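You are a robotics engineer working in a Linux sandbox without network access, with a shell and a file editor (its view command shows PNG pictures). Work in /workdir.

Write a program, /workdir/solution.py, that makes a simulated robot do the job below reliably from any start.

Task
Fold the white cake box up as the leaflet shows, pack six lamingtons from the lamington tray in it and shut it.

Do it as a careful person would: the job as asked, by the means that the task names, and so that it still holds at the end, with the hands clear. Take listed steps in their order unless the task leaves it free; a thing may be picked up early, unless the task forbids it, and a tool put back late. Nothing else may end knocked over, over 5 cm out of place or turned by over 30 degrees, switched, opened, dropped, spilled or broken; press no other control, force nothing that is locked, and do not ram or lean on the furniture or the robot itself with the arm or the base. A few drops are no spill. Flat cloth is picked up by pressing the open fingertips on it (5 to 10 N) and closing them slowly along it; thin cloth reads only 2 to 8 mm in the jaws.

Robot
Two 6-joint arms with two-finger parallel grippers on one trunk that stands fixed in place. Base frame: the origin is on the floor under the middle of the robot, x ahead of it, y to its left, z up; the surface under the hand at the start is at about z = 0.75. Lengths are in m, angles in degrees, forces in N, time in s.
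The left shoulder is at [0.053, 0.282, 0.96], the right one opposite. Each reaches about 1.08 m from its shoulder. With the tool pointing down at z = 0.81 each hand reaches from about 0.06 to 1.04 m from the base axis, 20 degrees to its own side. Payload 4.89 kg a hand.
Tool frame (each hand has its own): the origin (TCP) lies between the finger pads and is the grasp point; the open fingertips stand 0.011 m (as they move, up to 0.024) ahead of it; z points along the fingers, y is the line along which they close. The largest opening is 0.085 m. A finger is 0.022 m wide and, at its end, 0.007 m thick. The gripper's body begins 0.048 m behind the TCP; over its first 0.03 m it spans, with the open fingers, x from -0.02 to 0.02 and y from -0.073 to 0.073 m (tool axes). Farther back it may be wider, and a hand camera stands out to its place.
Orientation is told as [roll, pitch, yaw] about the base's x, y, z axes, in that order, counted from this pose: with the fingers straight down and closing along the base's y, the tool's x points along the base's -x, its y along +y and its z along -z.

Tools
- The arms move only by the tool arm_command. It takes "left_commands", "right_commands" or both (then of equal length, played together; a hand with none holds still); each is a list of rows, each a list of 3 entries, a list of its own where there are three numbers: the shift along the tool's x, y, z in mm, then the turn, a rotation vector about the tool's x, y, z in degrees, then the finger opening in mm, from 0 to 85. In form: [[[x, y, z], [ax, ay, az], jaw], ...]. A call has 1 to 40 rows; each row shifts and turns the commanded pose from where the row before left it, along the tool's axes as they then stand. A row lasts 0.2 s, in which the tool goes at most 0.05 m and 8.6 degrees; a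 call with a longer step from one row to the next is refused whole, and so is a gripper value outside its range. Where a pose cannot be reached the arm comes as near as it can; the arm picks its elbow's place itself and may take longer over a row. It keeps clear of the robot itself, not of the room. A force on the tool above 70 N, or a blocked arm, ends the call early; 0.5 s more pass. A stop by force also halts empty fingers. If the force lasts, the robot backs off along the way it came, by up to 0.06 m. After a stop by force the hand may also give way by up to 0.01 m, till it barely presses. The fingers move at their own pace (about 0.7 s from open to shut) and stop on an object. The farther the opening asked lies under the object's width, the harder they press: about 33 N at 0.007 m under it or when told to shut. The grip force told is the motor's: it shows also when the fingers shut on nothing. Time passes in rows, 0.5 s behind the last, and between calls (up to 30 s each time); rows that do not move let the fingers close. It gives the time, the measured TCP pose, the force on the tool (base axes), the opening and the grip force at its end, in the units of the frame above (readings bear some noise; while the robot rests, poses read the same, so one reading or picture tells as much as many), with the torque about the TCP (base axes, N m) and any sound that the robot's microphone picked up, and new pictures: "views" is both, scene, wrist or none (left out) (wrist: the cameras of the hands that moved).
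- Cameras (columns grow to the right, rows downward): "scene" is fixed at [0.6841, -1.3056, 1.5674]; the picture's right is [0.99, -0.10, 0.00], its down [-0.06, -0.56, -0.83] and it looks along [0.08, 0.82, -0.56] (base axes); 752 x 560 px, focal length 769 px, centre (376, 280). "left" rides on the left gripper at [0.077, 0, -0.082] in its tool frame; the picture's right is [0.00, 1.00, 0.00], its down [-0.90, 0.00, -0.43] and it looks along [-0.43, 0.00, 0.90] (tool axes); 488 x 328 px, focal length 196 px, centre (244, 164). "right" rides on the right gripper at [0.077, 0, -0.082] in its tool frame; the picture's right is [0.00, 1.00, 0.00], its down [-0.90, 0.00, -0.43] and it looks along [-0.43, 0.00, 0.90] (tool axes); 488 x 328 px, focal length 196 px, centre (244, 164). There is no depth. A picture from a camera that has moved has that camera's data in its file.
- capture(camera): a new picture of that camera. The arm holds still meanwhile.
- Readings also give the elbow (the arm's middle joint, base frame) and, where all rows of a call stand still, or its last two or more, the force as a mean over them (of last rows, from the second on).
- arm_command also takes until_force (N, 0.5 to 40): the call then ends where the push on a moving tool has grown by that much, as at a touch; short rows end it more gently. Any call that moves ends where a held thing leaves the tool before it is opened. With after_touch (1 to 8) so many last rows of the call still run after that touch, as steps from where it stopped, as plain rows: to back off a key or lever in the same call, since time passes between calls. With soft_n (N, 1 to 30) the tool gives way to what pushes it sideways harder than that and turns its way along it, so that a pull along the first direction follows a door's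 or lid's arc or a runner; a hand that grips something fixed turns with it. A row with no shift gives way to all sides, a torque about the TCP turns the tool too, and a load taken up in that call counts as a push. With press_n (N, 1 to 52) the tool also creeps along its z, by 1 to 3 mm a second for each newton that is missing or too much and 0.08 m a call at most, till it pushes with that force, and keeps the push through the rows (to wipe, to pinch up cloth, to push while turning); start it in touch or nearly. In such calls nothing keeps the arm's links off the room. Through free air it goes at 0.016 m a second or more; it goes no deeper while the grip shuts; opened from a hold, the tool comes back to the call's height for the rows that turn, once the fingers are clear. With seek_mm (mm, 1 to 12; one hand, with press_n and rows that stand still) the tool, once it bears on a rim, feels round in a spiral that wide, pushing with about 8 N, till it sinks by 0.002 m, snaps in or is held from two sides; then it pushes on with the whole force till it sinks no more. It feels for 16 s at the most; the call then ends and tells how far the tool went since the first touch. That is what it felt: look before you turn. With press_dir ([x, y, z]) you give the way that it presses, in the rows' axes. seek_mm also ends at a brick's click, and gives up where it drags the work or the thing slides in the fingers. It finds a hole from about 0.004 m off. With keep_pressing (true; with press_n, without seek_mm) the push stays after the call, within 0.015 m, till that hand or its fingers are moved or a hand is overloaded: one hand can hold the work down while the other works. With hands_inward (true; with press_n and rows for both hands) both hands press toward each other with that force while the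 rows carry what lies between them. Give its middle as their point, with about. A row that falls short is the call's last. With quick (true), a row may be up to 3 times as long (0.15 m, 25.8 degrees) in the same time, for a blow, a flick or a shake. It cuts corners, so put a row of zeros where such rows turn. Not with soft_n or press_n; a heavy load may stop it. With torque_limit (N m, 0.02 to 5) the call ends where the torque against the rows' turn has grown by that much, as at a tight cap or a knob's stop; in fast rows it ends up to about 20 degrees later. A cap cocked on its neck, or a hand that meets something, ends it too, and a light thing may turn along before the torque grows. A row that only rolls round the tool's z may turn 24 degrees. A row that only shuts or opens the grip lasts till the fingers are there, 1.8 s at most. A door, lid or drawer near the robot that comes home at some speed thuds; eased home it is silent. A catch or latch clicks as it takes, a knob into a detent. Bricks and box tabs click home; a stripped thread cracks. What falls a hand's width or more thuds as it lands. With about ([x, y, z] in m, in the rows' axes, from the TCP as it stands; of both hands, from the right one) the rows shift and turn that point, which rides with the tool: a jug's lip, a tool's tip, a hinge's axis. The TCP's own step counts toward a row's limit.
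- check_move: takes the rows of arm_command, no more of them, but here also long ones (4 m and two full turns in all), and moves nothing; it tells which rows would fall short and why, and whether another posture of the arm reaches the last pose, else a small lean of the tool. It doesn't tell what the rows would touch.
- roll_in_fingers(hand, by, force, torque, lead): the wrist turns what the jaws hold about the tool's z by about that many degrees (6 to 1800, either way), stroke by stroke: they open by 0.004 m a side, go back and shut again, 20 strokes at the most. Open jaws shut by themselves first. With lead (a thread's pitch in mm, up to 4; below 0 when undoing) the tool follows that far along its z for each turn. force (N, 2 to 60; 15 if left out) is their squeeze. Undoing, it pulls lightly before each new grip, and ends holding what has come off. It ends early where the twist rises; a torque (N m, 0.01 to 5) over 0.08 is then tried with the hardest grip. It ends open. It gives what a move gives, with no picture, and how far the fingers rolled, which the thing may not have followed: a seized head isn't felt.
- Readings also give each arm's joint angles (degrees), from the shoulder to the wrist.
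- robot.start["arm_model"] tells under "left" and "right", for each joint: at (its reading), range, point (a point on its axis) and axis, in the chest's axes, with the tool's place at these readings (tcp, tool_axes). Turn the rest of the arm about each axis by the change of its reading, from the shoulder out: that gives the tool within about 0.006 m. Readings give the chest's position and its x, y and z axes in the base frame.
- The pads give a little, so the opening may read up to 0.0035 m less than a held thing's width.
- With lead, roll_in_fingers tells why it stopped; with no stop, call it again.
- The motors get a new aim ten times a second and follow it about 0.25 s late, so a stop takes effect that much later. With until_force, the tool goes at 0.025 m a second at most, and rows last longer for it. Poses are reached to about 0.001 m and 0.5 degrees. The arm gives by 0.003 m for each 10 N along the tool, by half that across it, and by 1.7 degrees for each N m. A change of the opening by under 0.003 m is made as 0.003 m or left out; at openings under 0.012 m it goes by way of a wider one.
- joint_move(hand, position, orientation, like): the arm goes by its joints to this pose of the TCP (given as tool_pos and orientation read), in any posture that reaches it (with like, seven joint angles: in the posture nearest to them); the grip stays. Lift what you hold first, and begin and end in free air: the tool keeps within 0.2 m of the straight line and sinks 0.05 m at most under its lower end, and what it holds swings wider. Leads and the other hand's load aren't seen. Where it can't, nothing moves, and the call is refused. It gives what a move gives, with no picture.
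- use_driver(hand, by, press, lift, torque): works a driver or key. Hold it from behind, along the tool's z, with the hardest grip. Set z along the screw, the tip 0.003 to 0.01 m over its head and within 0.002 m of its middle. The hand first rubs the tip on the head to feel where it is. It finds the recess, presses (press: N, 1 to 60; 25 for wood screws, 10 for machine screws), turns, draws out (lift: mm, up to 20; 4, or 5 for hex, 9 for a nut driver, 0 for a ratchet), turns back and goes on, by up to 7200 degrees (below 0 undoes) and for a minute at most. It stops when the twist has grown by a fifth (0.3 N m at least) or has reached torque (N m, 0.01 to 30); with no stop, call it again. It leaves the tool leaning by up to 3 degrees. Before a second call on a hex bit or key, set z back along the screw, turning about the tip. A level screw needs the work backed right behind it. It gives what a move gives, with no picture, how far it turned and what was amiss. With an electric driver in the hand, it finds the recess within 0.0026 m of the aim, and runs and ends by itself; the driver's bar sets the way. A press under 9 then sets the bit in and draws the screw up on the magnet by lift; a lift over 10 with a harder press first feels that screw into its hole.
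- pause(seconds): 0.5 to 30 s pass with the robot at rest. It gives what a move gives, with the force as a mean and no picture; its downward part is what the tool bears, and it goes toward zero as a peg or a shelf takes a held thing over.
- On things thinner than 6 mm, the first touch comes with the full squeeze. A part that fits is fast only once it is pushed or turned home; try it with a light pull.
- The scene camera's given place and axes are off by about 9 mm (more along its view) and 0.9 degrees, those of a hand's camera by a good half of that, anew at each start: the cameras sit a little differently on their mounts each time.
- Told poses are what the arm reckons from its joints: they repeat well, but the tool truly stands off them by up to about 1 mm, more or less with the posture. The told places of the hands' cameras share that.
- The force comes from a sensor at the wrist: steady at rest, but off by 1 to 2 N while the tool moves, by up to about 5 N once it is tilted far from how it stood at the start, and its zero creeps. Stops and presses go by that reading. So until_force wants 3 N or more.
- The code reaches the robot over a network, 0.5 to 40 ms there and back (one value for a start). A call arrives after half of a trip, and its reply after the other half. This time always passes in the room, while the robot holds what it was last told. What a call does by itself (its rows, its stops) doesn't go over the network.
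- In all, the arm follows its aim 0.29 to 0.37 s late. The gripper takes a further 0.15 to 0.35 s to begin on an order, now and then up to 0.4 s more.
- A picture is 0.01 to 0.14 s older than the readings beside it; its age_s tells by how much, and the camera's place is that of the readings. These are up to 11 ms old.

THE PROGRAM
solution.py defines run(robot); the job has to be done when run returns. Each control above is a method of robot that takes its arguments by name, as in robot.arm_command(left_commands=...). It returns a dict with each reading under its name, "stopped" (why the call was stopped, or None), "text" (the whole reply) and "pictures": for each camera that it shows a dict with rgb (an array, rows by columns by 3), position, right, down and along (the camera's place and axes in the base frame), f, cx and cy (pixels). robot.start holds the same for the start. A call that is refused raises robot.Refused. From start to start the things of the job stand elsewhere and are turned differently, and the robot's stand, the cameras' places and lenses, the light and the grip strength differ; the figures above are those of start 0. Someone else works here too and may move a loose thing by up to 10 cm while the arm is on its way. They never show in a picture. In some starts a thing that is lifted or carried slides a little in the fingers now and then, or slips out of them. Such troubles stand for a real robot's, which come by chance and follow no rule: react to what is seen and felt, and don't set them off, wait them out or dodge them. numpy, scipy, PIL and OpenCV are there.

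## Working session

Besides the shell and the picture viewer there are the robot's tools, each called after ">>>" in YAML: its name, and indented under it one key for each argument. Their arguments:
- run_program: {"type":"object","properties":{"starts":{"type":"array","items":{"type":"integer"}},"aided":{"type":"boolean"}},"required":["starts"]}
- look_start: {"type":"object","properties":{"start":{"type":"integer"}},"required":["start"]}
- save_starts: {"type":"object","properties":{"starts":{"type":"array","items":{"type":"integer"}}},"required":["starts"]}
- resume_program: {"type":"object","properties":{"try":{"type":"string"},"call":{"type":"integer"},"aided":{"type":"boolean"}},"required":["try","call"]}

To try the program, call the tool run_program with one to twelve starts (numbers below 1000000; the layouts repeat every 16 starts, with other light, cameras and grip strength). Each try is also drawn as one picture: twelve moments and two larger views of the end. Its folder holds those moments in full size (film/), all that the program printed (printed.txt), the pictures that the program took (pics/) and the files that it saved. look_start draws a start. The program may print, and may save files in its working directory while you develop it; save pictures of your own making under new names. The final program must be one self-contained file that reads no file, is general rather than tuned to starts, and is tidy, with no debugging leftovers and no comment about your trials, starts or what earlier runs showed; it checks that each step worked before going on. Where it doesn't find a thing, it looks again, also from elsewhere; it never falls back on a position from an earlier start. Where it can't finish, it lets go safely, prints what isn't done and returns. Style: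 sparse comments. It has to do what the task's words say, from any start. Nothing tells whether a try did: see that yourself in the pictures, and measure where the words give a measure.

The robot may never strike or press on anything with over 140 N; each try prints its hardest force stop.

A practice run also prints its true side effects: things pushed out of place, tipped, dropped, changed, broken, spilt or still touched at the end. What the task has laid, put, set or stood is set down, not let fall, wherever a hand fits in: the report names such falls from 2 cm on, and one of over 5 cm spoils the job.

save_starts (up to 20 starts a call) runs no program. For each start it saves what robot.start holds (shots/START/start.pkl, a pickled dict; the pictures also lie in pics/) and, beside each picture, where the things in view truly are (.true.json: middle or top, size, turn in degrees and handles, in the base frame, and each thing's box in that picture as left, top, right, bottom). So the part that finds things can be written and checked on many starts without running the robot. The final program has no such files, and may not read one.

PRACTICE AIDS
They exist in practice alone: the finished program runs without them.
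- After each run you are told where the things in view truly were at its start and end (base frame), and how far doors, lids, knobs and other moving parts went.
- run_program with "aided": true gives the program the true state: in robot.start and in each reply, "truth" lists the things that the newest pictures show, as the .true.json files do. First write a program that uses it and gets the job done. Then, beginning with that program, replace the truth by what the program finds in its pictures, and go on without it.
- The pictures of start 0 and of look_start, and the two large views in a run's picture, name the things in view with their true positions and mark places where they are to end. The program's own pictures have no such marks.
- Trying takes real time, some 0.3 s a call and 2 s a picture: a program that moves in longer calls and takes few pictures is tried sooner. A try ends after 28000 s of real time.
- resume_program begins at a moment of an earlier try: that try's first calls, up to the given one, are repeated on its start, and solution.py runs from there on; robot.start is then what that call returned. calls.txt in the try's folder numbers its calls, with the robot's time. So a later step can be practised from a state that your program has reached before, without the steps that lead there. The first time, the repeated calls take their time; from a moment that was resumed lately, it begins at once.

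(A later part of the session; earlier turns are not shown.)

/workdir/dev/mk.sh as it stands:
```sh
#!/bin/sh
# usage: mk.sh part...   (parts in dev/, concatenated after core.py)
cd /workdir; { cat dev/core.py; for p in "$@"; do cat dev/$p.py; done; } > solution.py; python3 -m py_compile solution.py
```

>>> run_program:
  starts: [32,33,34,35,36,37,38,39]

```text
start 32: the program ran to its end; ended at 834 s after 413 calls; force stops 0; side effects: none; picture: runs/069_start32/film.png
truly, at the start (base frame, m): white cake box middle [0.773, -0.33, 0.751], turned 144.0 degrees; lamington middle [0.76, 0.191, 0.769], turned 137.0 degrees; white cake box inside top [0.772, -0.331, 0.753], turned 144.0 degrees; lamington middle [0.727, 0.024, 0.769], turned 148.0 degrees; lamington middle [0.773, 0.084, 0.769], turned 140.0 degrees; lamington middle [0.713, 0.131, 0.769], turned 146.0 degrees; lamington middle [0.667, 0.071, 0.769], turned 139.0 degrees; lamington middle [0.82, 0.144, 0.769], turned 145.0 degrees; white cake box right back ear middle [0.614, -0.337, 0.751], turned to 0.0 degrees (shut 90.0, open 0.0); white cake box back wall middle [0.712, -0.412, 0.751], turned to -0.0 degrees (shut 90.0, open 0.0); white cake box right lid wing middle [0.562, -0.425, 0.751], turned to 0.0 degrees (shut 90.0, open 0.0); white cake box lid middle [0.655, -0.49, 0.751], turned to -0.0 degrees (shut 90.0, open 0.0); white cake box right side middle [0.673, -0.256, 0.751], turned to 0.0 degrees (shut 90.0, open 0.0); lamington tray middle [0.743, 0.108, 0.756], turned 142.0 degrees; white cake box left back ear middle [0.813, -0.484, 0.751], turned to 0.0 degrees (shut 90.0, open 0.0); white cake box lid flap middle [0.601, -0.563, 0.751], turned to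 0.0 degrees (shut 90.0, open 0.0)
truly, at the end (base frame, m): white cake box middle [0.709, -0.155, 0.751], turned -179.0 degrees; lamington tray middle [0.741, 0.108, 0.756], turned 142.0 degrees; white cake box back wall middle [0.71, -0.23, 0.779], turned to 87.7 degrees (shut 90.0, open 0.0); white cake box lid middle [0.709, -0.162, 0.807], turned to 91.6 degrees (shut 90.0, open 0.0); white cake box right lid wing middle [0.618, -0.159, 0.787], turned to 94.1 degrees (shut 90.0, open 0.0); white cake box wall top middle [0.708, -0.084, 0.807], turned to 86.9 degrees (shut 90.0, open 0.0); white cake box right side middle [0.612, -0.156, 0.779], turned to 89.3 degrees (shut 90.0, open 0.0); white cake box front wall middle [0.708, -0.08, 0.779], turned to 89.5 degrees (shut 90.0, open 0.0); white cake box inner wall middle [0.708, -0.087, 0.78], turned to 92.3 degrees (shut 90.0, open 0.0); white cake box lid flap middle [0.708, -0.092, 0.785], turned to 88.1 degrees (shut 90.0, open 0.0); white cake box left side middle [0.806, -0.154, 0.779], turned to 89.2 degrees (shut 90.0, open 0.0)
truly, parts that move: white cake box right back ear turns from 90 (shut) to 0 (open) degrees: 0 at the start, 0 to 153.7 on the way, 89.5 at the end; white cake box back wall turns from 90 (shut) to 0 (open) degrees: -0 at the start, -0.2 to 90.4 on the way, 87.7 at the end; white cake box right lid wing turns from 90 (shut) to 0 (open) degrees: 0 at the start, 0 to 161.3 on the way, 94.1 at the end; white cake box lid turns from 90 (shut) to 0 (open) degrees: -0 at the start, -1 to 91.6 on the way, 91.6 at the end; white cake box right side turns from 90 (shut) to 0 (open) degrees: 0 at the start, 0 to 134.1 on the way, 89.3 at the end; white cake box left back ear turns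 from 90 (shut) to 0 (open) degrees: 0 at the start, -1.3 to 151.6 on the way, 89.5 at the end; white cake box lid flap turns from 90 (shut) to 0 (open) degrees: 0 at the start, 0 to 111.8 on the way, 88.1 at the end; white cake box left lid wing turns from 90 (shut) to 0 (open) degrees: 0 at the start, 0 to 161.7 on the way, 94.2 at the end
834s The box is folded, packed and shut.

start 33: the program ran to its end; ended at 775 s after 386 calls; force stops 0; side effects: none; picture: runs/069_start33/film.png
truly, at the start (base frame, m): white cake box middle [0.702, -0.242, 0.751], turned 151.0 degrees; lamington middle [0.732, 0.129, 0.769], turned -86.0 degrees; white cake box inside top [0.701, -0.243, 0.753], turned 151.0 degrees; lamington middle [0.808, 0.205, 0.769], turned -84.0 degrees; lamington middle [0.656, 0.206, 0.769], turned -87.0 degrees; lamington middle [0.808, 0.129, 0.769], turned -93.0 degrees; lamington middle [0.656, 0.13, 0.769], turned -95.0 degrees; lamington middle [0.732, 0.205, 0.769], turned -92.0 degrees; white cake box back wall middle [0.652, -0.331, 0.751], turned to -0.0 degrees (shut 90.0, open 0.0); white cake box right back ear middle [0.545, -0.269, 0.751], turned to 0.0 degrees (shut 90.0, open 0.0); white cake box right side middle [0.594, -0.181, 0.751], turned to -0.0 degrees (shut 90.0, open 0.0); white cake box lid middle [0.605, -0.415, 0.751], turned to -0.0 degrees (shut 90.0, open 0.0); white cake box right lid wing middle [0.505, -0.362, 0.751], turned to 0.0 degrees (shut 90.0, open 0.0); white cake box left back ear middle [0.761, -0.39, 0.751], turned to 0.0 degrees (shut 90.0, open 0.0); white cake box front wall middle [0.752, -0.153, 0.751], turned to -0.0 degrees (shut 90.0, open 0.0); white cake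 box left side middle [0.81, -0.303, 0.751], turned to -0.0 degrees (shut 90.0, open 0.0)
truly, at the end (base frame, m): white cake box middle [0.708, -0.084, 0.751], turned -179.0 degrees; lamington middle [0.766, -0.115, 0.768], turned -89.0 degrees; white cake box inside top [0.708, -0.085, 0.753], turned -179.0 degrees; lamington middle [0.708, -0.116, 0.768], turned -89.0 degrees; lamington middle [0.651, -0.118, 0.768], turned -89.0 degrees; lamington middle [0.764, -0.063, 0.768], turned -88.0 degrees; lamington middle [0.708, -0.065, 0.768], turned -88.0 degrees; lamington middle [0.65, -0.067, 0.768], turned -89.0 degrees; lamington tray middle [0.732, 0.167, 0.756], turned -90.0 degrees; white cake box wall top middle [0.707, -0.013, 0.807], turned to 86.8 degrees (shut 90.0, open 0.0); white cake box front wall middle [0.707, -0.009, 0.779], turned to 89.5 degrees (shut 90.0, open 0.0); white cake box lid flap middle [0.708, -0.02, 0.785], turned to 90.9 degrees (shut 90.0, open 0.0); white cake box inner wall middle [0.707, -0.017, 0.78], turned to 92.5 degrees (shut 90.0, open 0.0); white cake box right lid wing middle [0.618, -0.086, 0.787], turned to 94.5 degrees (shut 90.0, open 0.0); white cake box lid middle [0.708, -0.089, 0.808], turned to 89.2 degrees (shut 90.0, open 0.0); white cake box right side middle [0.611, -0.085, 0.779], turned to 89.4 degrees (shut 90.0, open 0.0)
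truly, parts that move: white cake box back wall turns from 90 (shut) to 0 (open) degrees: -0 at the start, -0.2 to 90.4 on the way, 90.1 at the end; white cake box right back ear turns from 90 (shut) to 0 (open) degrees: 0 at the start, -0.4 to 155 on the way, 88.3 at the end; white cake box right side turns from 90 (shut) to 0 (open) degrees: -0 at the start, -0 to 134.4 on the way, 89.4 at the end; white cake box lid turns from 90 (shut) to 0 (open) degrees: -0 at the start, -1 to 89.2 on the way, 89.2 at the end; white cake box right lid wing turns from 90 (shut) to 0 (open) degrees: 0 at the start, 0 to 161.4 on the way, 94.5 at the end; white cake box left back ear turns from 90 (shut) to 0 (open) degrees: 0 at the start, -2.1 to 150.6 on the way, 89.7 at the end; white cake box front wall turns from 90 (shut) to 0 (open) degrees: -0 at the start, -0.9 to 90.5 on the way, 89.5 at the end; white cake box left side turns from 90 (shut) to 0 (open) degrees: -0 at the start, -0 to 135.5 on the way, 89.1 at the end
776s The box is folded, packed and shut.

start 34: the program ran to its end; ended at 754 s after 370 calls; force stops 0; side effects: none; picture: runs/069_start34/film.png
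truly, at the start (base frame, m): white cake box middle [0.761, -0.157, 0.751], turned 157.0 degrees; lamington middle [0.832, 0.275, 0.769], turned -28.0 degrees; white cake box inside top [0.76, -0.159, 0.753], turned 157.0 degrees; lamington middle [0.769, 0.137, 0.769], turned -30.0 degrees; lamington middle [0.7, 0.169, 0.769], turned -22.0 degrees; lamington middle [0.8, 0.206, 0.769], turned -21.0 degrees; lamington middle [0.731, 0.238, 0.769], turned -27.0 degrees; lamington middle [0.763, 0.307, 0.769], turned -19.0 degrees; white cake box right side middle [0.647, -0.108, 0.751], turned to 0.0 degrees (shut 90.0, open 0.0); white cake box right back ear middle [0.607, -0.2, 0.751], turned to 0.0 degrees (shut 90.0, open 0.0); white cake box right front ear middle [0.686, -0.016, 0.751], turned to -0.0 degrees (shut 90.0, open 0.0); white cake box right lid wing middle [0.577, -0.298, 0.751], turned to 0.0 degrees (shut 90.0, open 0.0); white cake box back wall middle [0.72, -0.251, 0.751], turned to -0.0 degrees (shut 90.0, open 0.0); lamington tray middle [0.766, 0.222, 0.756], turned -25.0 degrees; white cake box front wall middle [0.801, -0.064, 0.751], turned to -0.0 degrees (shut 90.0, open 0.0); white cake box wall top middle [0.813, -0.036, 0.751], turned to -0.0 degrees (shut 90.0, open 0.0)
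truly, at the end (base frame, m): white cake box middle [0.705, -0.085, 0.751], turned -179.0 degrees; lamington middle [0.763, -0.119, 0.768], turned -89.0 degrees; white cake box inside top [0.705, -0.087, 0.753], turned -179.0 degrees; lamington middle [0.707, -0.12, 0.768], turned -89.0 degrees; lamington middle [0.649, -0.12, 0.768], turned -89.0 degrees; lamington middle [0.762, -0.068, 0.768], turned -89.0 degrees; lamington middle [0.705, -0.068, 0.768], turned -88.0 degrees; lamington middle [0.646, -0.069, 0.768], turned -89.0 degrees; lamington tray middle [0.766, 0.222, 0.756], turned -25.0 degrees; white cake box wall top middle [0.704, -0.014, 0.807], turned to 86.1 degrees (shut 90.0, open 0.0); white cake box front wall middle [0.704, -0.011, 0.779], turned to 89.5 degrees (shut 90.0, open 0.0); white cake box inner wall middle [0.704, -0.018, 0.78], turned to 93.2 degrees (shut 90.0, open 0.0); white cake box lid flap middle [0.704, -0.022, 0.784], turned to 90.0 degrees (shut 90.0, open 0.0); white cake box right lid wing middle [0.615, -0.088, 0.786], turned to 94.6 degrees (shut 90.0, open 0.0); white cake box lid middle [0.705, -0.09, 0.807], turned to 90.1 degrees (shut 90.0, open 0.0); white cake box right back ear middle [0.639, -0.157, 0.779], turned to 89.6 degrees (shut 90.0, open 0.0)
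truly, parts that move: white cake box right side turns from 90 (shut) to 0 (open) degrees: 0 at the start, 0 to 134.3 on the way, 89.4 at the end; white cake box right back ear turns from 90 (shut) to 0 (open) degrees: 0 at the start, -0.3 to 154.3 on the way, 89.6 at the end; white cake box right front ear turns from 90 (shut) to 0 (open) degrees: -0 at the start, -0.3 to 152.1 on the way, 89.6 at the end; white cake box right lid wing turns from 90 (shut) to 0 (open) degrees: 0 at the start, 0 to 161.6 on the way, 94.6 at the end; white cake box back wall turns from 90 (shut) to 0 (open) degrees: -0 at the start, -0.3 to 90.4 on the way, 89.8 at the end; white cake box front wall turns from 90 (shut) to 0 (open) degrees: -0 at the start, -0.9 to 90.5 on the way, 89.5 at the end; white cake box wall top turns from 90 (shut) to 0 (open) degrees: -0 at the start, -0 to 97.3 on the way, 86.1 at the end; white cake box lid flap turns from 90 (shut) to 0 (open) degrees: 0 at the start, 0 to 113.3 on the way, 90 at the end
242s CLOSE 12 at 242s
754s The box is folded, packed and shut.

start 35: the program ran to its end; ended at 766 s after 380 calls; force stops 0; side effects: none; picture: runs/069_start35/film.png
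truly, at the start (base frame, m): white cake box middle [0.738, -0.151, 0.751], turned -160.0 degrees; lamington middle [0.782, 0.159, 0.769], turned 67.0 degrees; white cake box inside top [0.739, -0.152, 0.753], turned -160.0 degrees; lamington middle [0.711, 0.186, 0.769], turned 75.0 degrees; lamington middle [0.853, 0.132, 0.769], turned 72.0 degrees; lamington middle [0.809, 0.23, 0.769], turned 73.0 degrees; lamington middle [0.88, 0.202, 0.769], turned 64.0 degrees; lamington middle [0.738, 0.257, 0.769], turned 66.0 degrees; white cake box right front ear middle [0.588, -0.098, 0.751], turned to -0.0 degrees (shut 90.0, open 0.0); white cake box right side middle [0.621, -0.192, 0.751], turned to -0.0 degrees (shut 90.0, open 0.0); white cake box right back ear middle [0.655, -0.287, 0.751], turned to 0.0 degrees (shut 90.0, open 0.0); white cake box front wall middle [0.704, -0.055, 0.751], turned to -0.0 degrees (shut 90.0, open 0.0); white cake box wall top middle [0.694, -0.026, 0.751], turned to -0.0 degrees (shut 90.0, open 0.0); white cake box inner wall middle [0.684, 0.003, 0.751], turned to -0.0 degrees (shut 90.0, open 0.0); lamington tray middle [0.796, 0.194, 0.756], turned 69.0 degrees; white cake box back wall middle [0.772, -0.247, 0.751], turned to -0.0 degrees (shut 90.0, open 0.0)
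truly, at the end (base frame, m): white cake box middle [0.709, -0.083, 0.751], turned -180.0 degrees; lamington middle [0.766, -0.116, 0.768], turned 1.0 degrees; white cake box inside top [0.709, -0.085, 0.753], turned -180.0 degrees; lamington middle [0.71, -0.116, 0.768], turned 1.0 degrees; lamington middle [0.652, -0.117, 0.768], turned 91.0 degrees; lamington middle [0.765, -0.065, 0.768], turned 1.0 degrees; lamington middle [0.709, -0.066, 0.768], turned 1.0 degrees; lamington middle [0.65, -0.066, 0.768], turned 1.0 degrees; lamington tray middle [0.796, 0.194, 0.756], turned 69.0 degrees; white cake box wall top middle [0.708, -0.012, 0.807], turned to 86.8 degrees (shut 90.0, open 0.0); white cake box front wall middle [0.708, -0.009, 0.779], turned to 89.5 degrees (shut 90.0, open 0.0); white cake box inner wall middle [0.708, -0.016, 0.78], turned to 92.4 degrees (shut 90.0, open 0.0); white cake box lid flap middle [0.708, -0.02, 0.784], turned to 90.0 degrees (shut 90.0, open 0.0); white cake box right lid wing middle [0.619, -0.086, 0.786], turned to 96.8 degrees (shut 90.0, open 0.0); white cake box lid middle [0.709, -0.088, 0.807], turned to 90.1 degrees (shut 90.0, open 0.0); white cake box right side middle [0.612, -0.084, 0.779], turned to 89.7 degrees (shut 90.0, open 0.0)
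truly, parts that move: white cake box right front ear turns from 90 (shut) to 0 (open) degrees: -0 at the start, -3.5 to 153.7 on the way, 89.6 at the end; white cake box right side turns from 90 (shut) to 0 (open) degrees: -0 at the start, -0.1 to 136.3 on the way, 89.7 at the end; white cake box right back ear turns from 90 (shut) to 0 (open) degrees: 0 at the start, -3.5 to 155.5 on the way, 89.6 at the end; white cake box front wall turns from 90 (shut) to 0 (open) degrees: -0 at the start, -0.8 to 90.5 on the way, 89.5 at the end; white cake box wall top turns from 90 (shut) to 0 (open) degrees: -0 at the start, -0 to 97.3 on the way, 86.8 at the end; white cake box inner wall turns from 90 (shut) to 0 (open) degrees: -0 at the start, -0 to 108.6 on the way, 92.4 at the end; white cake box back wall turns from 90 (shut) to 0 (open) degrees: -0 at the start, -0.2 to 90.4 on the way, 89.8 at the end; white cake box right lid wing turns from 90 (shut) to 0 (open) degrees: 0 at the start, 0 to 165.3 on the way, 96.8 at the end
766s The box is folded, packed and shut.

start 36: the program ran to its end; ended at 784 s after 383 calls; force stops 0; side effects: none; picture: runs/069_start36/film.png
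truly, at the start (base frame, m): white cake box middle [0.718, -0.228, 0.751], turned -174.0 degrees; lamington middle [0.721, 0.114, 0.769], turned -10.0 degrees; white cake box inside top [0.719, -0.23, 0.753], turned -174.0 degrees; lamington middle [0.797, 0.104, 0.769], turned -4.0 degrees; lamington middle [0.787, 0.029, 0.769], turned -13.0 degrees; lamington middle [0.807, 0.179, 0.769], turned -11.0 degrees; lamington middle [0.732, 0.189, 0.769], turned -2.0 degrees; lamington middle [0.711, 0.039, 0.769], turned -5.0 degrees; white cake box right side middle [0.595, -0.241, 0.751], turned to 0.0 degrees (shut 90.0, open 0.0); white cake box right front ear middle [0.585, -0.142, 0.751], turned to -0.0 degrees (shut 90.0, open 0.0); white cake box right back ear middle [0.605, -0.341, 0.751], turned to 0.0 degrees (shut 90.0, open 0.0); lamington tray middle [0.759, 0.109, 0.756], turned -8.0 degrees; white cake box front wall middle [0.708, -0.127, 0.751], turned to -0.0 degrees (shut 90.0, open 0.0); white cake box wall top middle [0.705, -0.096, 0.751], turned to -0.0 degrees (shut 90.0, open 0.0); white cake box back wall middle [0.729, -0.33, 0.751], turned to -0.0 degrees (shut 90.0, open 0.0); white cake box inner wall middle [0.702, -0.066, 0.751], turned to -0.0 degrees (shut 90.0, open 0.0)
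truly, at the end (base frame, m): lamington tray middle [0.762, 0.108, 0.756], turned -10.0 degrees; white cake box back wall middle [0.709, -0.213, 0.779], turned to 89.9 degrees (shut 90.0, open 0.0); white cake box wall top middle [0.707, -0.068, 0.807], turned to 85.8 degrees (shut 90.0, open 0.0); white cake box front wall middle [0.707, -0.065, 0.779], turned to 89.5 degrees (shut 90.0, open 0.0); white cake box inner wall middle [0.707, -0.072, 0.78], turned to 93.4 degrees (shut 90.0, open 0.0); white cake box lid flap middle [0.707, -0.075, 0.784], turned to 90.1 degrees (shut 90.0, open 0.0); white cake box lid middle [0.708, -0.144, 0.807], turned to 90.0 degrees (shut 90.0, open 0.0); white cake box right lid wing middle [0.617, -0.142, 0.786], turned to 94.2 degrees (shut 90.0, open 0.0); white cake box right side middle [0.611, -0.14, 0.779], turned to 89.5 degrees (shut 90.0, open 0.0); white cake box left lid wing middle [0.798, -0.14, 0.786], turned to 94.0 degrees (shut 90.0, open 0.0); white cake box left side middle [0.805, -0.138, 0.779], turned to 89.2 degrees (shut 90.0, open 0.0)
truly, parts that move: white cake box right side turns from 90 (shut) to 0 (open) degrees: 0 at the start, 0 to 133.5 on the way, 89.5 at the end; white cake box right front ear turns from 90 (shut) to 0 (open) degrees: -0 at the start, -0 to 149.7 on the way, 89.6 at the end; white cake box right back ear turns from 90 (shut) to 0 (open) degrees: 0 at the start, 0 to 152 on the way, 89.6 at the end; white cake box front wall turns from 90 (shut) to 0 (open) degrees: -0 at the start, -1 to 90.5 on the way, 89.5 at the end; white cake box wall top turns from 90 (shut) to 0 (open) degrees: -0 at the start, -0 to 97.3 on the way, 85.8 at the end; white cake box back wall turns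 from 90 (shut) to 0 (open) degrees: -0 at the start, -0 to 90.4 on the way, 89.9 at the end; white cake box inner wall turns from 90 (shut) to 0 (open) degrees: -0 at the start, -0 to 109.8 on the way, 93.4 at the end; white cake box right lid wing turns from 90 (shut) to 0 (open) degrees: 0 at the start, 0 to 161.1 on the way, 94.2 at the end
784s The box is folded, packed and shut.

start 37: the program ran to its end; ended at 785 s after 392 calls; force stops 0; side effects: none; picture: runs/069_start37/film.png
truly, at the start (base frame, m): white cake box middle [0.721, -0.334, 0.751], turned 176.0 degrees; lamington middle [0.72, 0.104, 0.769], turned 132.0 degrees; white cake box inside top [0.721, -0.336, 0.753], turned 176.0 degrees; lamington middle [0.78, 0.15, 0.769], turned 123.0 degrees; lamington middle [0.706, -0.003, 0.769], turned 134.0 degrees; lamington middle [0.826, 0.09, 0.769], turned 131.0 degrees; lamington middle [0.66, 0.057, 0.769], turned 125.0 degrees; lamington middle [0.766, 0.044, 0.769], turned 126.0 degrees; lamington tray middle [0.743, 0.074, 0.756], turned 128.0 degrees; white cake box right front ear middle [0.604, -0.226, 0.751], turned to -0.0 degrees (shut 90.0, open 0.0); white cake box right side middle [0.598, -0.326, 0.751], turned to 0.0 degrees (shut 90.0, open 0.0); white cake box front wall middle [0.728, -0.233, 0.751], turned to -0.0 degrees (shut 90.0, open 0.0); white cake box wall top middle [0.73, -0.202, 0.751], turned to -0.0 degrees (shut 90.0, open 0.0); white cake box right back ear middle [0.591, -0.426, 0.751], turned to 0.0 degrees (shut 90.0, open 0.0); white cake box inner wall middle [0.732, -0.171, 0.751], turned to -0.0 degrees (shut 90.0, open 0.0); white cake box back wall middle [0.715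, -0.436, 0.751], turned to -0.0 degrees (shut 90.0, open 0.0)
truly, at the end (base frame, m): lamington tray middle [0.749, 0.077, 0.756], turned 127.0 degrees; white cake box back wall middle [0.707, -0.253, 0.779], turned to 89.9 degrees (shut 90.0, open 0.0); white cake box lid middle [0.707, -0.184, 0.804], turned to 92.1 degrees (shut 90.0, open 0.0); white cake box right lid wing middle [0.617, -0.183, 0.783], turned to 95.4 degrees (shut 90.0, open 0.0); white cake box right side middle [0.61, -0.18, 0.779], turned to 89.9 degrees (shut 90.0, open 0.0); white cake box wall top middle [0.706, -0.108, 0.807], turned to 85.7 degrees (shut 90.0, open 0.0); white cake box left side middle [0.803, -0.178, 0.779], turned to 89.4 degrees (shut 90.0, open 0.0); white cake box front wall middle [0.706, -0.105, 0.779], turned to 89.5 degrees (shut 90.0, open 0.0); white cake box inner wall middle [0.706, -0.112, 0.78], turned to 93.5 degrees (shut 90.0, open 0.0)
truly, parts that move: white cake box right front ear turns from 90 (shut) to 0 (open) degrees: -0 at the start, -0 to 149.5 on the way, 89.6 at the end; white cake box right side turns from 90 (shut) to 0 (open) degrees: 0 at the start, 0 to 133.9 on the way, 89.9 at the end; white cake box front wall turns from 90 (shut) to 0 (open) degrees: -0 at the start, -0.8 to 90.5 on the way, 89.5 at the end; white cake box wall top turns from 90 (shut) to 0 (open) degrees: -0 at the start, -0 to 97.3 on the way, 85.7 at the end; white cake box right back ear turns from 90 (shut) to 0 (open) degrees: 0 at the start, 0 to 152.4 on the way, 89.6 at the end; white cake box inner wall turns from 90 (shut) to 0 (open) degrees: -0 at the start, -0 to 109.7 on the way, 93.5 at the end; white cake box back wall turns from 90 (shut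) to 0 (open) degrees: -0 at the start, -0.2 to 90.4 on the way, 89.9 at the end; white cake box right lid wing turns from 90 (shut) to 0 (open) degrees: 0 at the start, 0 to 163.1 on the way, 95.4 at the end
785s The box is folded, packed and shut.

start 38: the program ran to its end; ended at 834 s after 412 calls; force stops 0; side effects: none; picture: runs/069_start38/film.png
truly, at the start (base frame, m): white cake box middle [0.753, -0.354, 0.751], turned 152.0 degrees; lamington middle [0.717, 0.102, 0.769], turned 147.0 degrees; white cake box inside top [0.752, -0.356, 0.753], turned 152.0 degrees; lamington middle [0.748, -0.001, 0.769], turned 150.0 degrees; lamington middle [0.681, 0.035, 0.769], turned 156.0 degrees; lamington middle [0.645, -0.032, 0.769], turned 149.0 degrees; lamington middle [0.712, -0.068, 0.769], turned 158.0 degrees; lamington middle [0.784, 0.066, 0.769], turned 155.0 degrees; white cake box right lid wing middle [0.559, -0.479, 0.751], turned to 0.0 degrees (shut 90.0, open 0.0); white cake box right back ear middle [0.597, -0.384, 0.751], turned to 0.0 degrees (shut 90.0, open 0.0); white cake box lid middle [0.66, -0.529, 0.751], turned to -0.0 degrees (shut 90.0, open 0.0); white cake box back wall middle [0.705, -0.444, 0.751], turned to -0.0 degrees (shut 90.0, open 0.0); white cake box lid flap middle [0.617, -0.611, 0.751], turned to 0.0 degrees (shut 90.0, open 0.0); white cake box right side middle [0.643, -0.296, 0.751], turned to 0.0 degrees (shut 90.0, open 0.0); white cake box left lid wing middle [0.758, -0.585, 0.751], turned to 0.0 degrees (shut 90.0, open 0.0); white cake box left back ear middle [0.816, -0.501, 0.751], turned to 0.0 degrees (shut 90.0, open 0.0)
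truly, at the end (base frame, m): white cake box middle [0.705, -0.24, 0.751], turned -180.0 degrees; white cake box back wall middle [0.705, -0.316, 0.779], turned to 87.7 degrees (shut 90.0, open 0.0); white cake box lid middle [0.705, -0.248, 0.807], turned to 92.2 degrees (shut 90.0, open 0.0); white cake box right lid wing middle [0.615, -0.245, 0.786], turned to 94.2 degrees (shut 90.0, open 0.0); white cake box right side middle [0.609, -0.241, 0.779], turned to 89.6 degrees (shut 90.0, open 0.0); lamington tray middle [0.717, 0.021, 0.756], turned 151.0 degrees; white cake box left lid wing middle [0.796, -0.244, 0.786], turned to 94.0 degrees (shut 90.0, open 0.0); white cake box left side middle [0.802, -0.24, 0.779], turned to 89.3 degrees (shut 90.0, open 0.0); white cake box wall top middle [0.705, -0.169, 0.807], turned to 86.8 degrees (shut 90.0, open 0.0); white cake box lid flap middle [0.705, -0.178, 0.784], turned to 87.6 degrees (shut 90.0, open 0.0); white cake box inner wall middle [0.705, -0.173, 0.78], turned to 92.4 degrees (shut 90.0, open 0.0); white cake box front wall middle [0.705, -0.166, 0.779], turned to 89.5 degrees (shut 90.0, open 0.0)
truly, parts that move: white cake box right lid wing turns from 90 (shut) to 0 (open) degrees: 0 at the start, 0 to 161.6 on the way, 94.2 at the end; white cake box right back ear turns from 90 (shut) to 0 (open) degrees: 0 at the start, 0 to 150.2 on the way, 89.5 at the end; white cake box lid turns from 90 (shut) to 0 (open) degrees: -0 at the start, -0.9 to 92.2 on the way, 92.2 at the end; white cake box back wall turns from 90 (shut) to 0 (open) degrees: -0 at the start, -0.2 to 90.4 on the way, 87.7 at the end; white cake box lid flap turns from 90 (shut) to 0 (open) degrees: 0 at the start, 0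 to 112.2 on the way, 87.6 at the end; white cake box right side turns from 90 (shut) to 0 (open) degrees: 0 at the start, 0 to 132.1 on the way, 89.6 at the end; white cake box left lid wing turns from 90 (shut) to 0 (open) degrees: 0 at the start, 0 to 161.3 on the way, 94 at the end; white cake box left back ear turns from 90 (shut) to 0 (open) degrees: 0 at the start, -0.9 to 152.5 on the way, 89.5 at the end
834s The box is folded, packed and shut.

start 39: the program ran to its end; ended at 761 s after 375 calls; force stops 0; side effects: none; picture: runs/069_start39/film.png
truly, at the start (base frame, m): white cake box middle [0.809, -0.172, 0.751], turned 174.0 degrees; lamington middle [0.735, 0.191, 0.769], turned -85.0 degrees; white cake box inside top [0.809, -0.174, 0.753], turned 174.0 degrees; lamington middle [0.811, 0.194, 0.769], turned -90.0 degrees; lamington middle [0.887, 0.197, 0.769], turned -82.0 degrees; lamington middle [0.738, 0.115, 0.769], turned -93.0 degrees; lamington middle [0.89, 0.121, 0.769], turned -91.0 degrees; lamington middle [0.814, 0.118, 0.769], turned -84.0 degrees; white cake box right back ear middle [0.675, -0.258, 0.751], turned to 0.0 degrees (shut 90.0, open 0.0); white cake box right lid wing middle [0.675, -0.36, 0.751], turned to 0.0 degrees (shut 90.0, open 0.0); white cake box right side middle [0.685, -0.159, 0.751], turned to -0.0 degrees (shut 90.0, open 0.0); white cake box right front ear middle [0.696, -0.059, 0.751], turned to -0.0 degrees (shut 90.0, open 0.0); white cake box back wall middle [0.798, -0.273, 0.751], turned to -0.0 degrees (shut 90.0, open 0.0); white cake box lid middle [0.788, -0.369, 0.751], turned to 0.0 degrees (shut 90.0, open 0.0); white cake box lid flap middle [0.778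, -0.46, 0.751], turned to 0.0 degrees (shut 90.0, open 0.0); lamington tray middle [0.813, 0.156, 0.756], turned -88.0 degrees
truly, at the end (base frame, m): white cake box middle [0.709, -0.084, 0.751], turned -180.0 degrees; lamington middle [0.768, -0.116, 0.768], turned -89.0 degrees; white cake box inside top [0.709, -0.086, 0.753], turned -180.0 degrees; lamington middle [0.711, -0.116, 0.768], turned -90.0 degrees; lamington middle [0.653, -0.117, 0.768], turned -90.0 degrees; lamington middle [0.768, -0.066, 0.768], turned -89.0 degrees; lamington middle [0.711, -0.066, 0.768], turned -90.0 degrees; lamington middle [0.653, -0.066, 0.768], turned -90.0 degrees; lamington tray middle [0.813, 0.156, 0.756], turned -88.0 degrees; white cake box wall top middle [0.709, -0.013, 0.807], turned to 86.4 degrees (shut 90.0, open 0.0); white cake box front wall middle [0.709, -0.009, 0.779], turned to 89.5 degrees (shut 90.0, open 0.0); white cake box inner wall middle [0.709, -0.017, 0.78], turned to 92.8 degrees (shut 90.0, open 0.0); white cake box lid flap middle [0.709, -0.02, 0.784], turned to 89.8 degrees (shut 90.0, open 0.0); white cake box right lid wing middle [0.62, -0.086, 0.786], turned to 96.6 degrees (shut 90.0, open 0.0); white cake box right side middle [0.613, -0.084, 0.779], turned to 89.9 degrees (shut 90.0, open 0.0); white cake box lid middle [0.709, -0.089, 0.807], turned to 90.3 degrees (shut 90.0, open 0.0)
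truly, parts that move: white cake box right back ear turns from 90 (shut) to 0 (open) degrees: 0 at the start, -3 to 154.7 on the way, 88.1 at the end; white cake box right lid wing turns from 90 (shut) to 0 (open) degrees: 0 at the start, -1.6 to 165.1 on the way, 96.6 at the end; white cake box right side turns from 90 (shut) to 0 (open) degrees: -0 at the start, -2.4 to 136 on the way, 89.9 at the end; white cake box right front ear turns from 90 (shut) to 0 (open) degrees: -0 at the start, -3 to 151.3 on the way, 89.6 at the end; white cake box back wall turns from 90 (shut) to 0 (open) degrees: -0 at the start, -0.2 to 90.4 on the way, 89.7 at the end; white cake box lid turns from 90 (shut) to 0 (open) degrees: 0 at the start, -1.1 to 90.3 on the way, 90.3 at the end; white cake box lid flap turns from 90 (shut) to 0 (open) degrees: 0 at the start, 0 to 112.2 on the way, 89.8 at the end; white cake box left lid wing turns from 90 (shut) to 0 (open) degrees: 0 at the start, 0 to 161.8 on the way, 94.6 at the end
761s The box is folded, packed and shut.
```

```bash
cd /workdir
for d in runs/069_*; do echo $d $(grep -o "grip [0-9.]*" $d/log.txt | cut -c6- | tr '\n' ' ') "| z" $(grep -o "True z[0-9.]*" $d/log.txt | cut -c7- | tr '\n' ' ') "| none" $(grep -c NONE $d/log.txt) "| back" $(sed -n '/== raise_back/,/== pack/p' $d/log.txt | grep -o "back=[0-9/]*" | tr '\n' ' ') "| lost" $(grep -c LOST $d/log.txt) "| clicks" $(grep -o click $d/log.txt | wc -l); done; grep -h TXT runs/069_*/log.txt | cut -d' ' -f4- | cut -c1-70 | sed 's/[0-9.]\+/N/g' | sort | uniq -c | sort -rn | head -8; python3 - <<'E'
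import cv2, numpy as np, glob
ims=[]
for d in sorted(glob.glob('runs/069_*')):
    im=cv2.imread(d+'/film.png'); h=im.shape[0]
    e=cv2.resize(im[600:1000,40:600],(420,300)); cv2.putText(e,d[-2:],(5,25),0,0.9,(0,255,0),2); ims.append(e)
cv2.imwrite('dev/o.png',np.vstack([np.hstack(ims[:4]),np.hstack(ims[4:])]))
E
```

```text
runs/069_start32 0.9 1.8 1.5 1.2 1.0 0.9 | z 16.7 15.2 15.3 14.3 14.5 14.3 | none 0 | back back=25 | lost 0 | clicks 2
runs/069_start33 1.7 1.7 1.7 1.1 1.2 1.6 | z 14.3 16.3 15.8 15.2 15.3 15.4 | none 0 | back back=24 | lost 0 | clicks 2
runs/069_start34 1.6 2.0 1.6 2.4 1.3 2.0 | z 15.5 14.7 14.3 15.2 14.8 15.0 | none 0 | back back=22 | lost 0 | clicks 2
runs/069_start35 1.2 1.8 1.7 1.7 2.3 1.4 | z 15.6 16.2 16.1 16.1 15.1 15.6 | none 0 | back back=23 | lost 0 | clicks 2
runs/069_start36 2.2 2.1 1.8 2.6 2.0 2.4 | z 16.4 15.6 15.9 15.0 16.9 15.6 | none 0 | back back=23 | lost 0 | clicks 2
runs/069_start37 1.6 1.7 1.3 1.9 1.8 1.2 | z 15.3 15.5 15.2 14.9 15.2 15.9 | none 0 | back back=25 | lost 0 | clicks 2
runs/069_start38 1.9 2.0 1.0 1.0 1.6 1.3 | z 15.4 15.3 14.3 15.7 14.9 15.4 | none 0 | back back=28 | lost 0 | clicks 2
runs/069_start39 1.4 1.5 0.8 1.5 1.5 1.8 | z 16.1 15.1 16.3 16.3 15.0 15.3 | none 0 | back back=24 | lost 0 | clicks 2
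      8 TXT heard: click, click
```

View /workdir/dev/o.png

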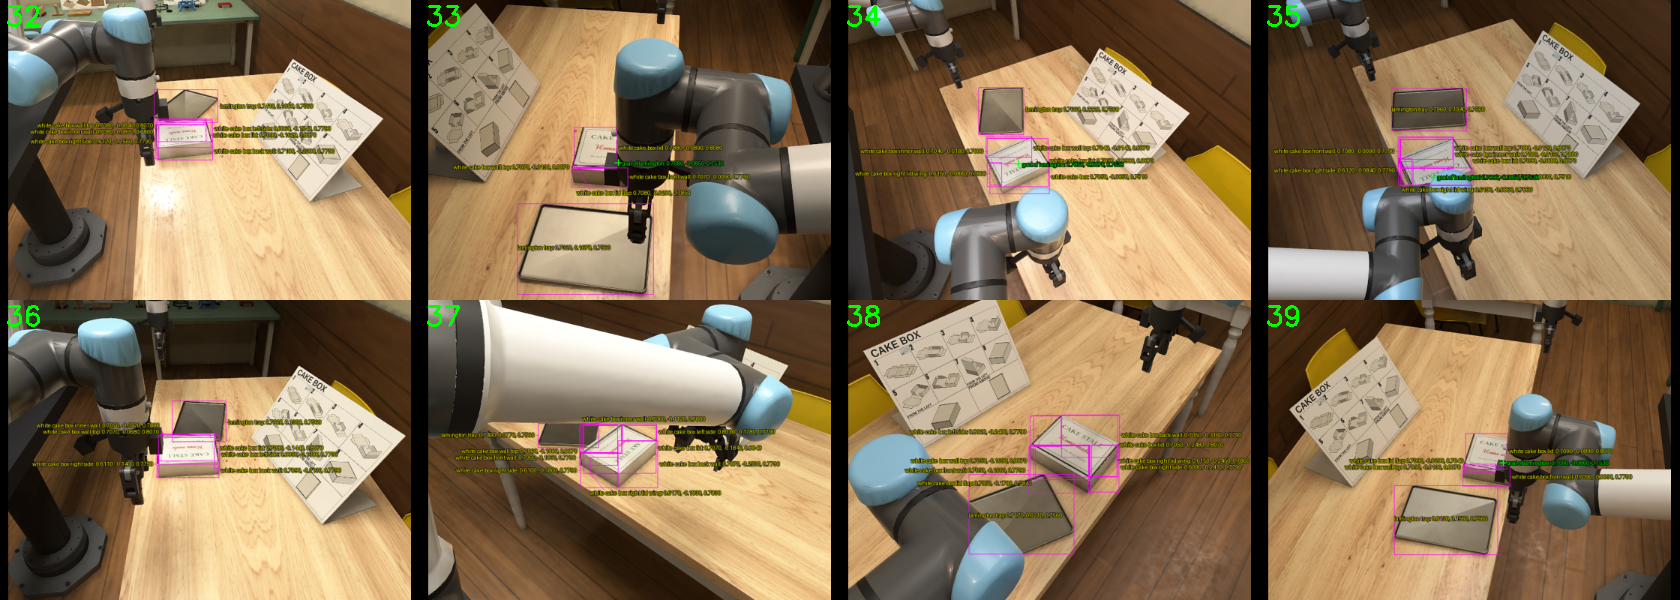

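```bash
cd /workdir && for d in runs/049* runs/05[0478]_* runs/069*; do [ -f $d/log.txt ] && echo $d $(sed -n '/== roll_front/,/== fold_lid/p' $d/log.txt | grep -E "squeeze_front|heard|force l" | sed 's/^ *//; s/TXT//' | cut -c1-62 | sed -E 's/\[[^]]*\] F//' | tr '\n' '|'); done | cut -c6-220 | tail -28
```

```text
050_start8 368s squeeze_front [-5.1 0.1 1.8] j9.5|377s heard: click, click|377s force l [ 1.2 2.4 20.8] j0.0|
050_start9 334s squeeze_front [-4.5 -2.7 3.7] j9.2|342s heard: click, click|342s force l [ 0.8 5.7 21.7] j0.0|
054_start0 398s heard: click, click|398s squeeze_front [-2.8 -0.1 0.7] j9.7|406s force l [ 0.7 4.6 22. ] j0.0|
054_start10 360s squeeze_front [-1.7 -1.2 1.2] j9.6|367s heard: click, click|367s force l [ 1.7 3.2 20.7] j0.0|
054_start11 334s squeeze_front [-2.9 -0.4 2.6] j9.6|343s heard: click, click|343s force l [ 1.6 4.4 21.5] j0.0|
054_start3 367s squeeze_front [-4. 1.3 3.4] j9.6|376s heard: click, click|376s force l [ 1.3 4. 22.8] j0.0|
054_start6 381s squeeze_front [-2.5 -0.4 3.5] j9.7|390s heard: click, click|390s force l [ 1. 2.7 20.4] j0.0|
054_start8 401s squeeze_front [-3.5 0.9 1.4] j9.5|410s heard: click, click|410s force l [ 1.2 5.8 22.4] j0.0|
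057_start17 385s squeeze_front [-4.7 1. 2.6] j9.7|394s heard: click, click|394s force l [ 0.6 2.9 19.6] j0.0|
057_start18 374s squeeze_front [-2. -1.3 -0.2] j9.5|382s heard: click, click|382s force l [ 0.6 6.1 19.8] j0.0|
057_start21 374s squeeze_front [-2.4 -1.4 -0.7] j9.7|383s heard: click, click|383s force l [ 1.3 4.1 19.9] j0.0|
057_start25 374s heard: click, click|374s squeeze_front [-3.4 -0.9 0.1] j9.5|381s force l [ 1.2 2.4 22.3] j0.0|
057_start28 370s squeeze_front [-4.6 1.6 3.2] j9.6|378s heard: click, click|378s force l [ 1.4 5.7 22.6] j0.0|
057_start29 324s squeeze_front [-1.8 1.9 5.5] j9.7|333s heard: click, click|333s force l [ 0.9 3. 20.9] j0.0|
057_start30
057_start31 379s squeeze_front [-3.9 0.2 1. ] j9.6|387s heard: click, click|387s force l [ 0. 2. 21.] j0.0|
058_start13 324s squeeze_front [-0.4 0.5 3.8] j9.1|332s heard: click, click|332s force l [ 1.9 4.5 20.1] j0.0|
058_start14 361s squeeze_front [-5. 1. 2.4] j9.6|370s heard: click, click|370s force l [-0.5 3.6 20.6] j0.0|
058_start15 357s squeeze_front [-2.5 0.6 1.3] j9.2|365s heard: click, click|365s force l [ 1.7 4. 19.3] j0.0|
058_start30 348s squeeze_front [-3.6 0.5 1.8] j9.5|357s heard: click, click|357s force l [ 1. 4.6 21.4] j0.0|
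069_start32 398s squeeze_front [-4.8 0.8 0.2] j9.6|407s heard: click, click|407s force l [ 2.1 5. 21.8] j0.0|
069_start33 374s squeeze_front [-5.4 0.2 2.2] j9.7|383s heard: click, click|383s force l [ 1.6 7.2 22.3] j0.0|
069_start34 356s squeeze_front [-4.6 1.7 2.4] j9.6|365s heard: click, click|365s force l [ 1.1 6. 21.2] j0.0|
069_start35 363s squeeze_front [-1.6 0.2 6. ] j9.4|371s heard: click, click|371s force l [ 2.4 5.2 21.7] j0.0|
069_start36 343s squeeze_front [-4.7 3. 6.8] j9.5|352s heard: click, click|352s force l [ 1.2 3.9 22.5] j0.0|
069_start37 351s squeeze_front [-4.7 -1.3 1.9] j9.6|361s heard: click, click|361s force l [ 0.3 2.1 20.6] j0.0|
069_start38 390s squeeze_front [-3.6 -0.3 0.4] j9.6|398s heard: click, click|398s force l [ 0.7 4.5 20.3] j0.0|
069_start39 351s squeeze_front [-3.4 -1.3 2.4] j9.2|359s heard: click, click|359s force l [ 0.6 3.7 21.5] j0.0|
```

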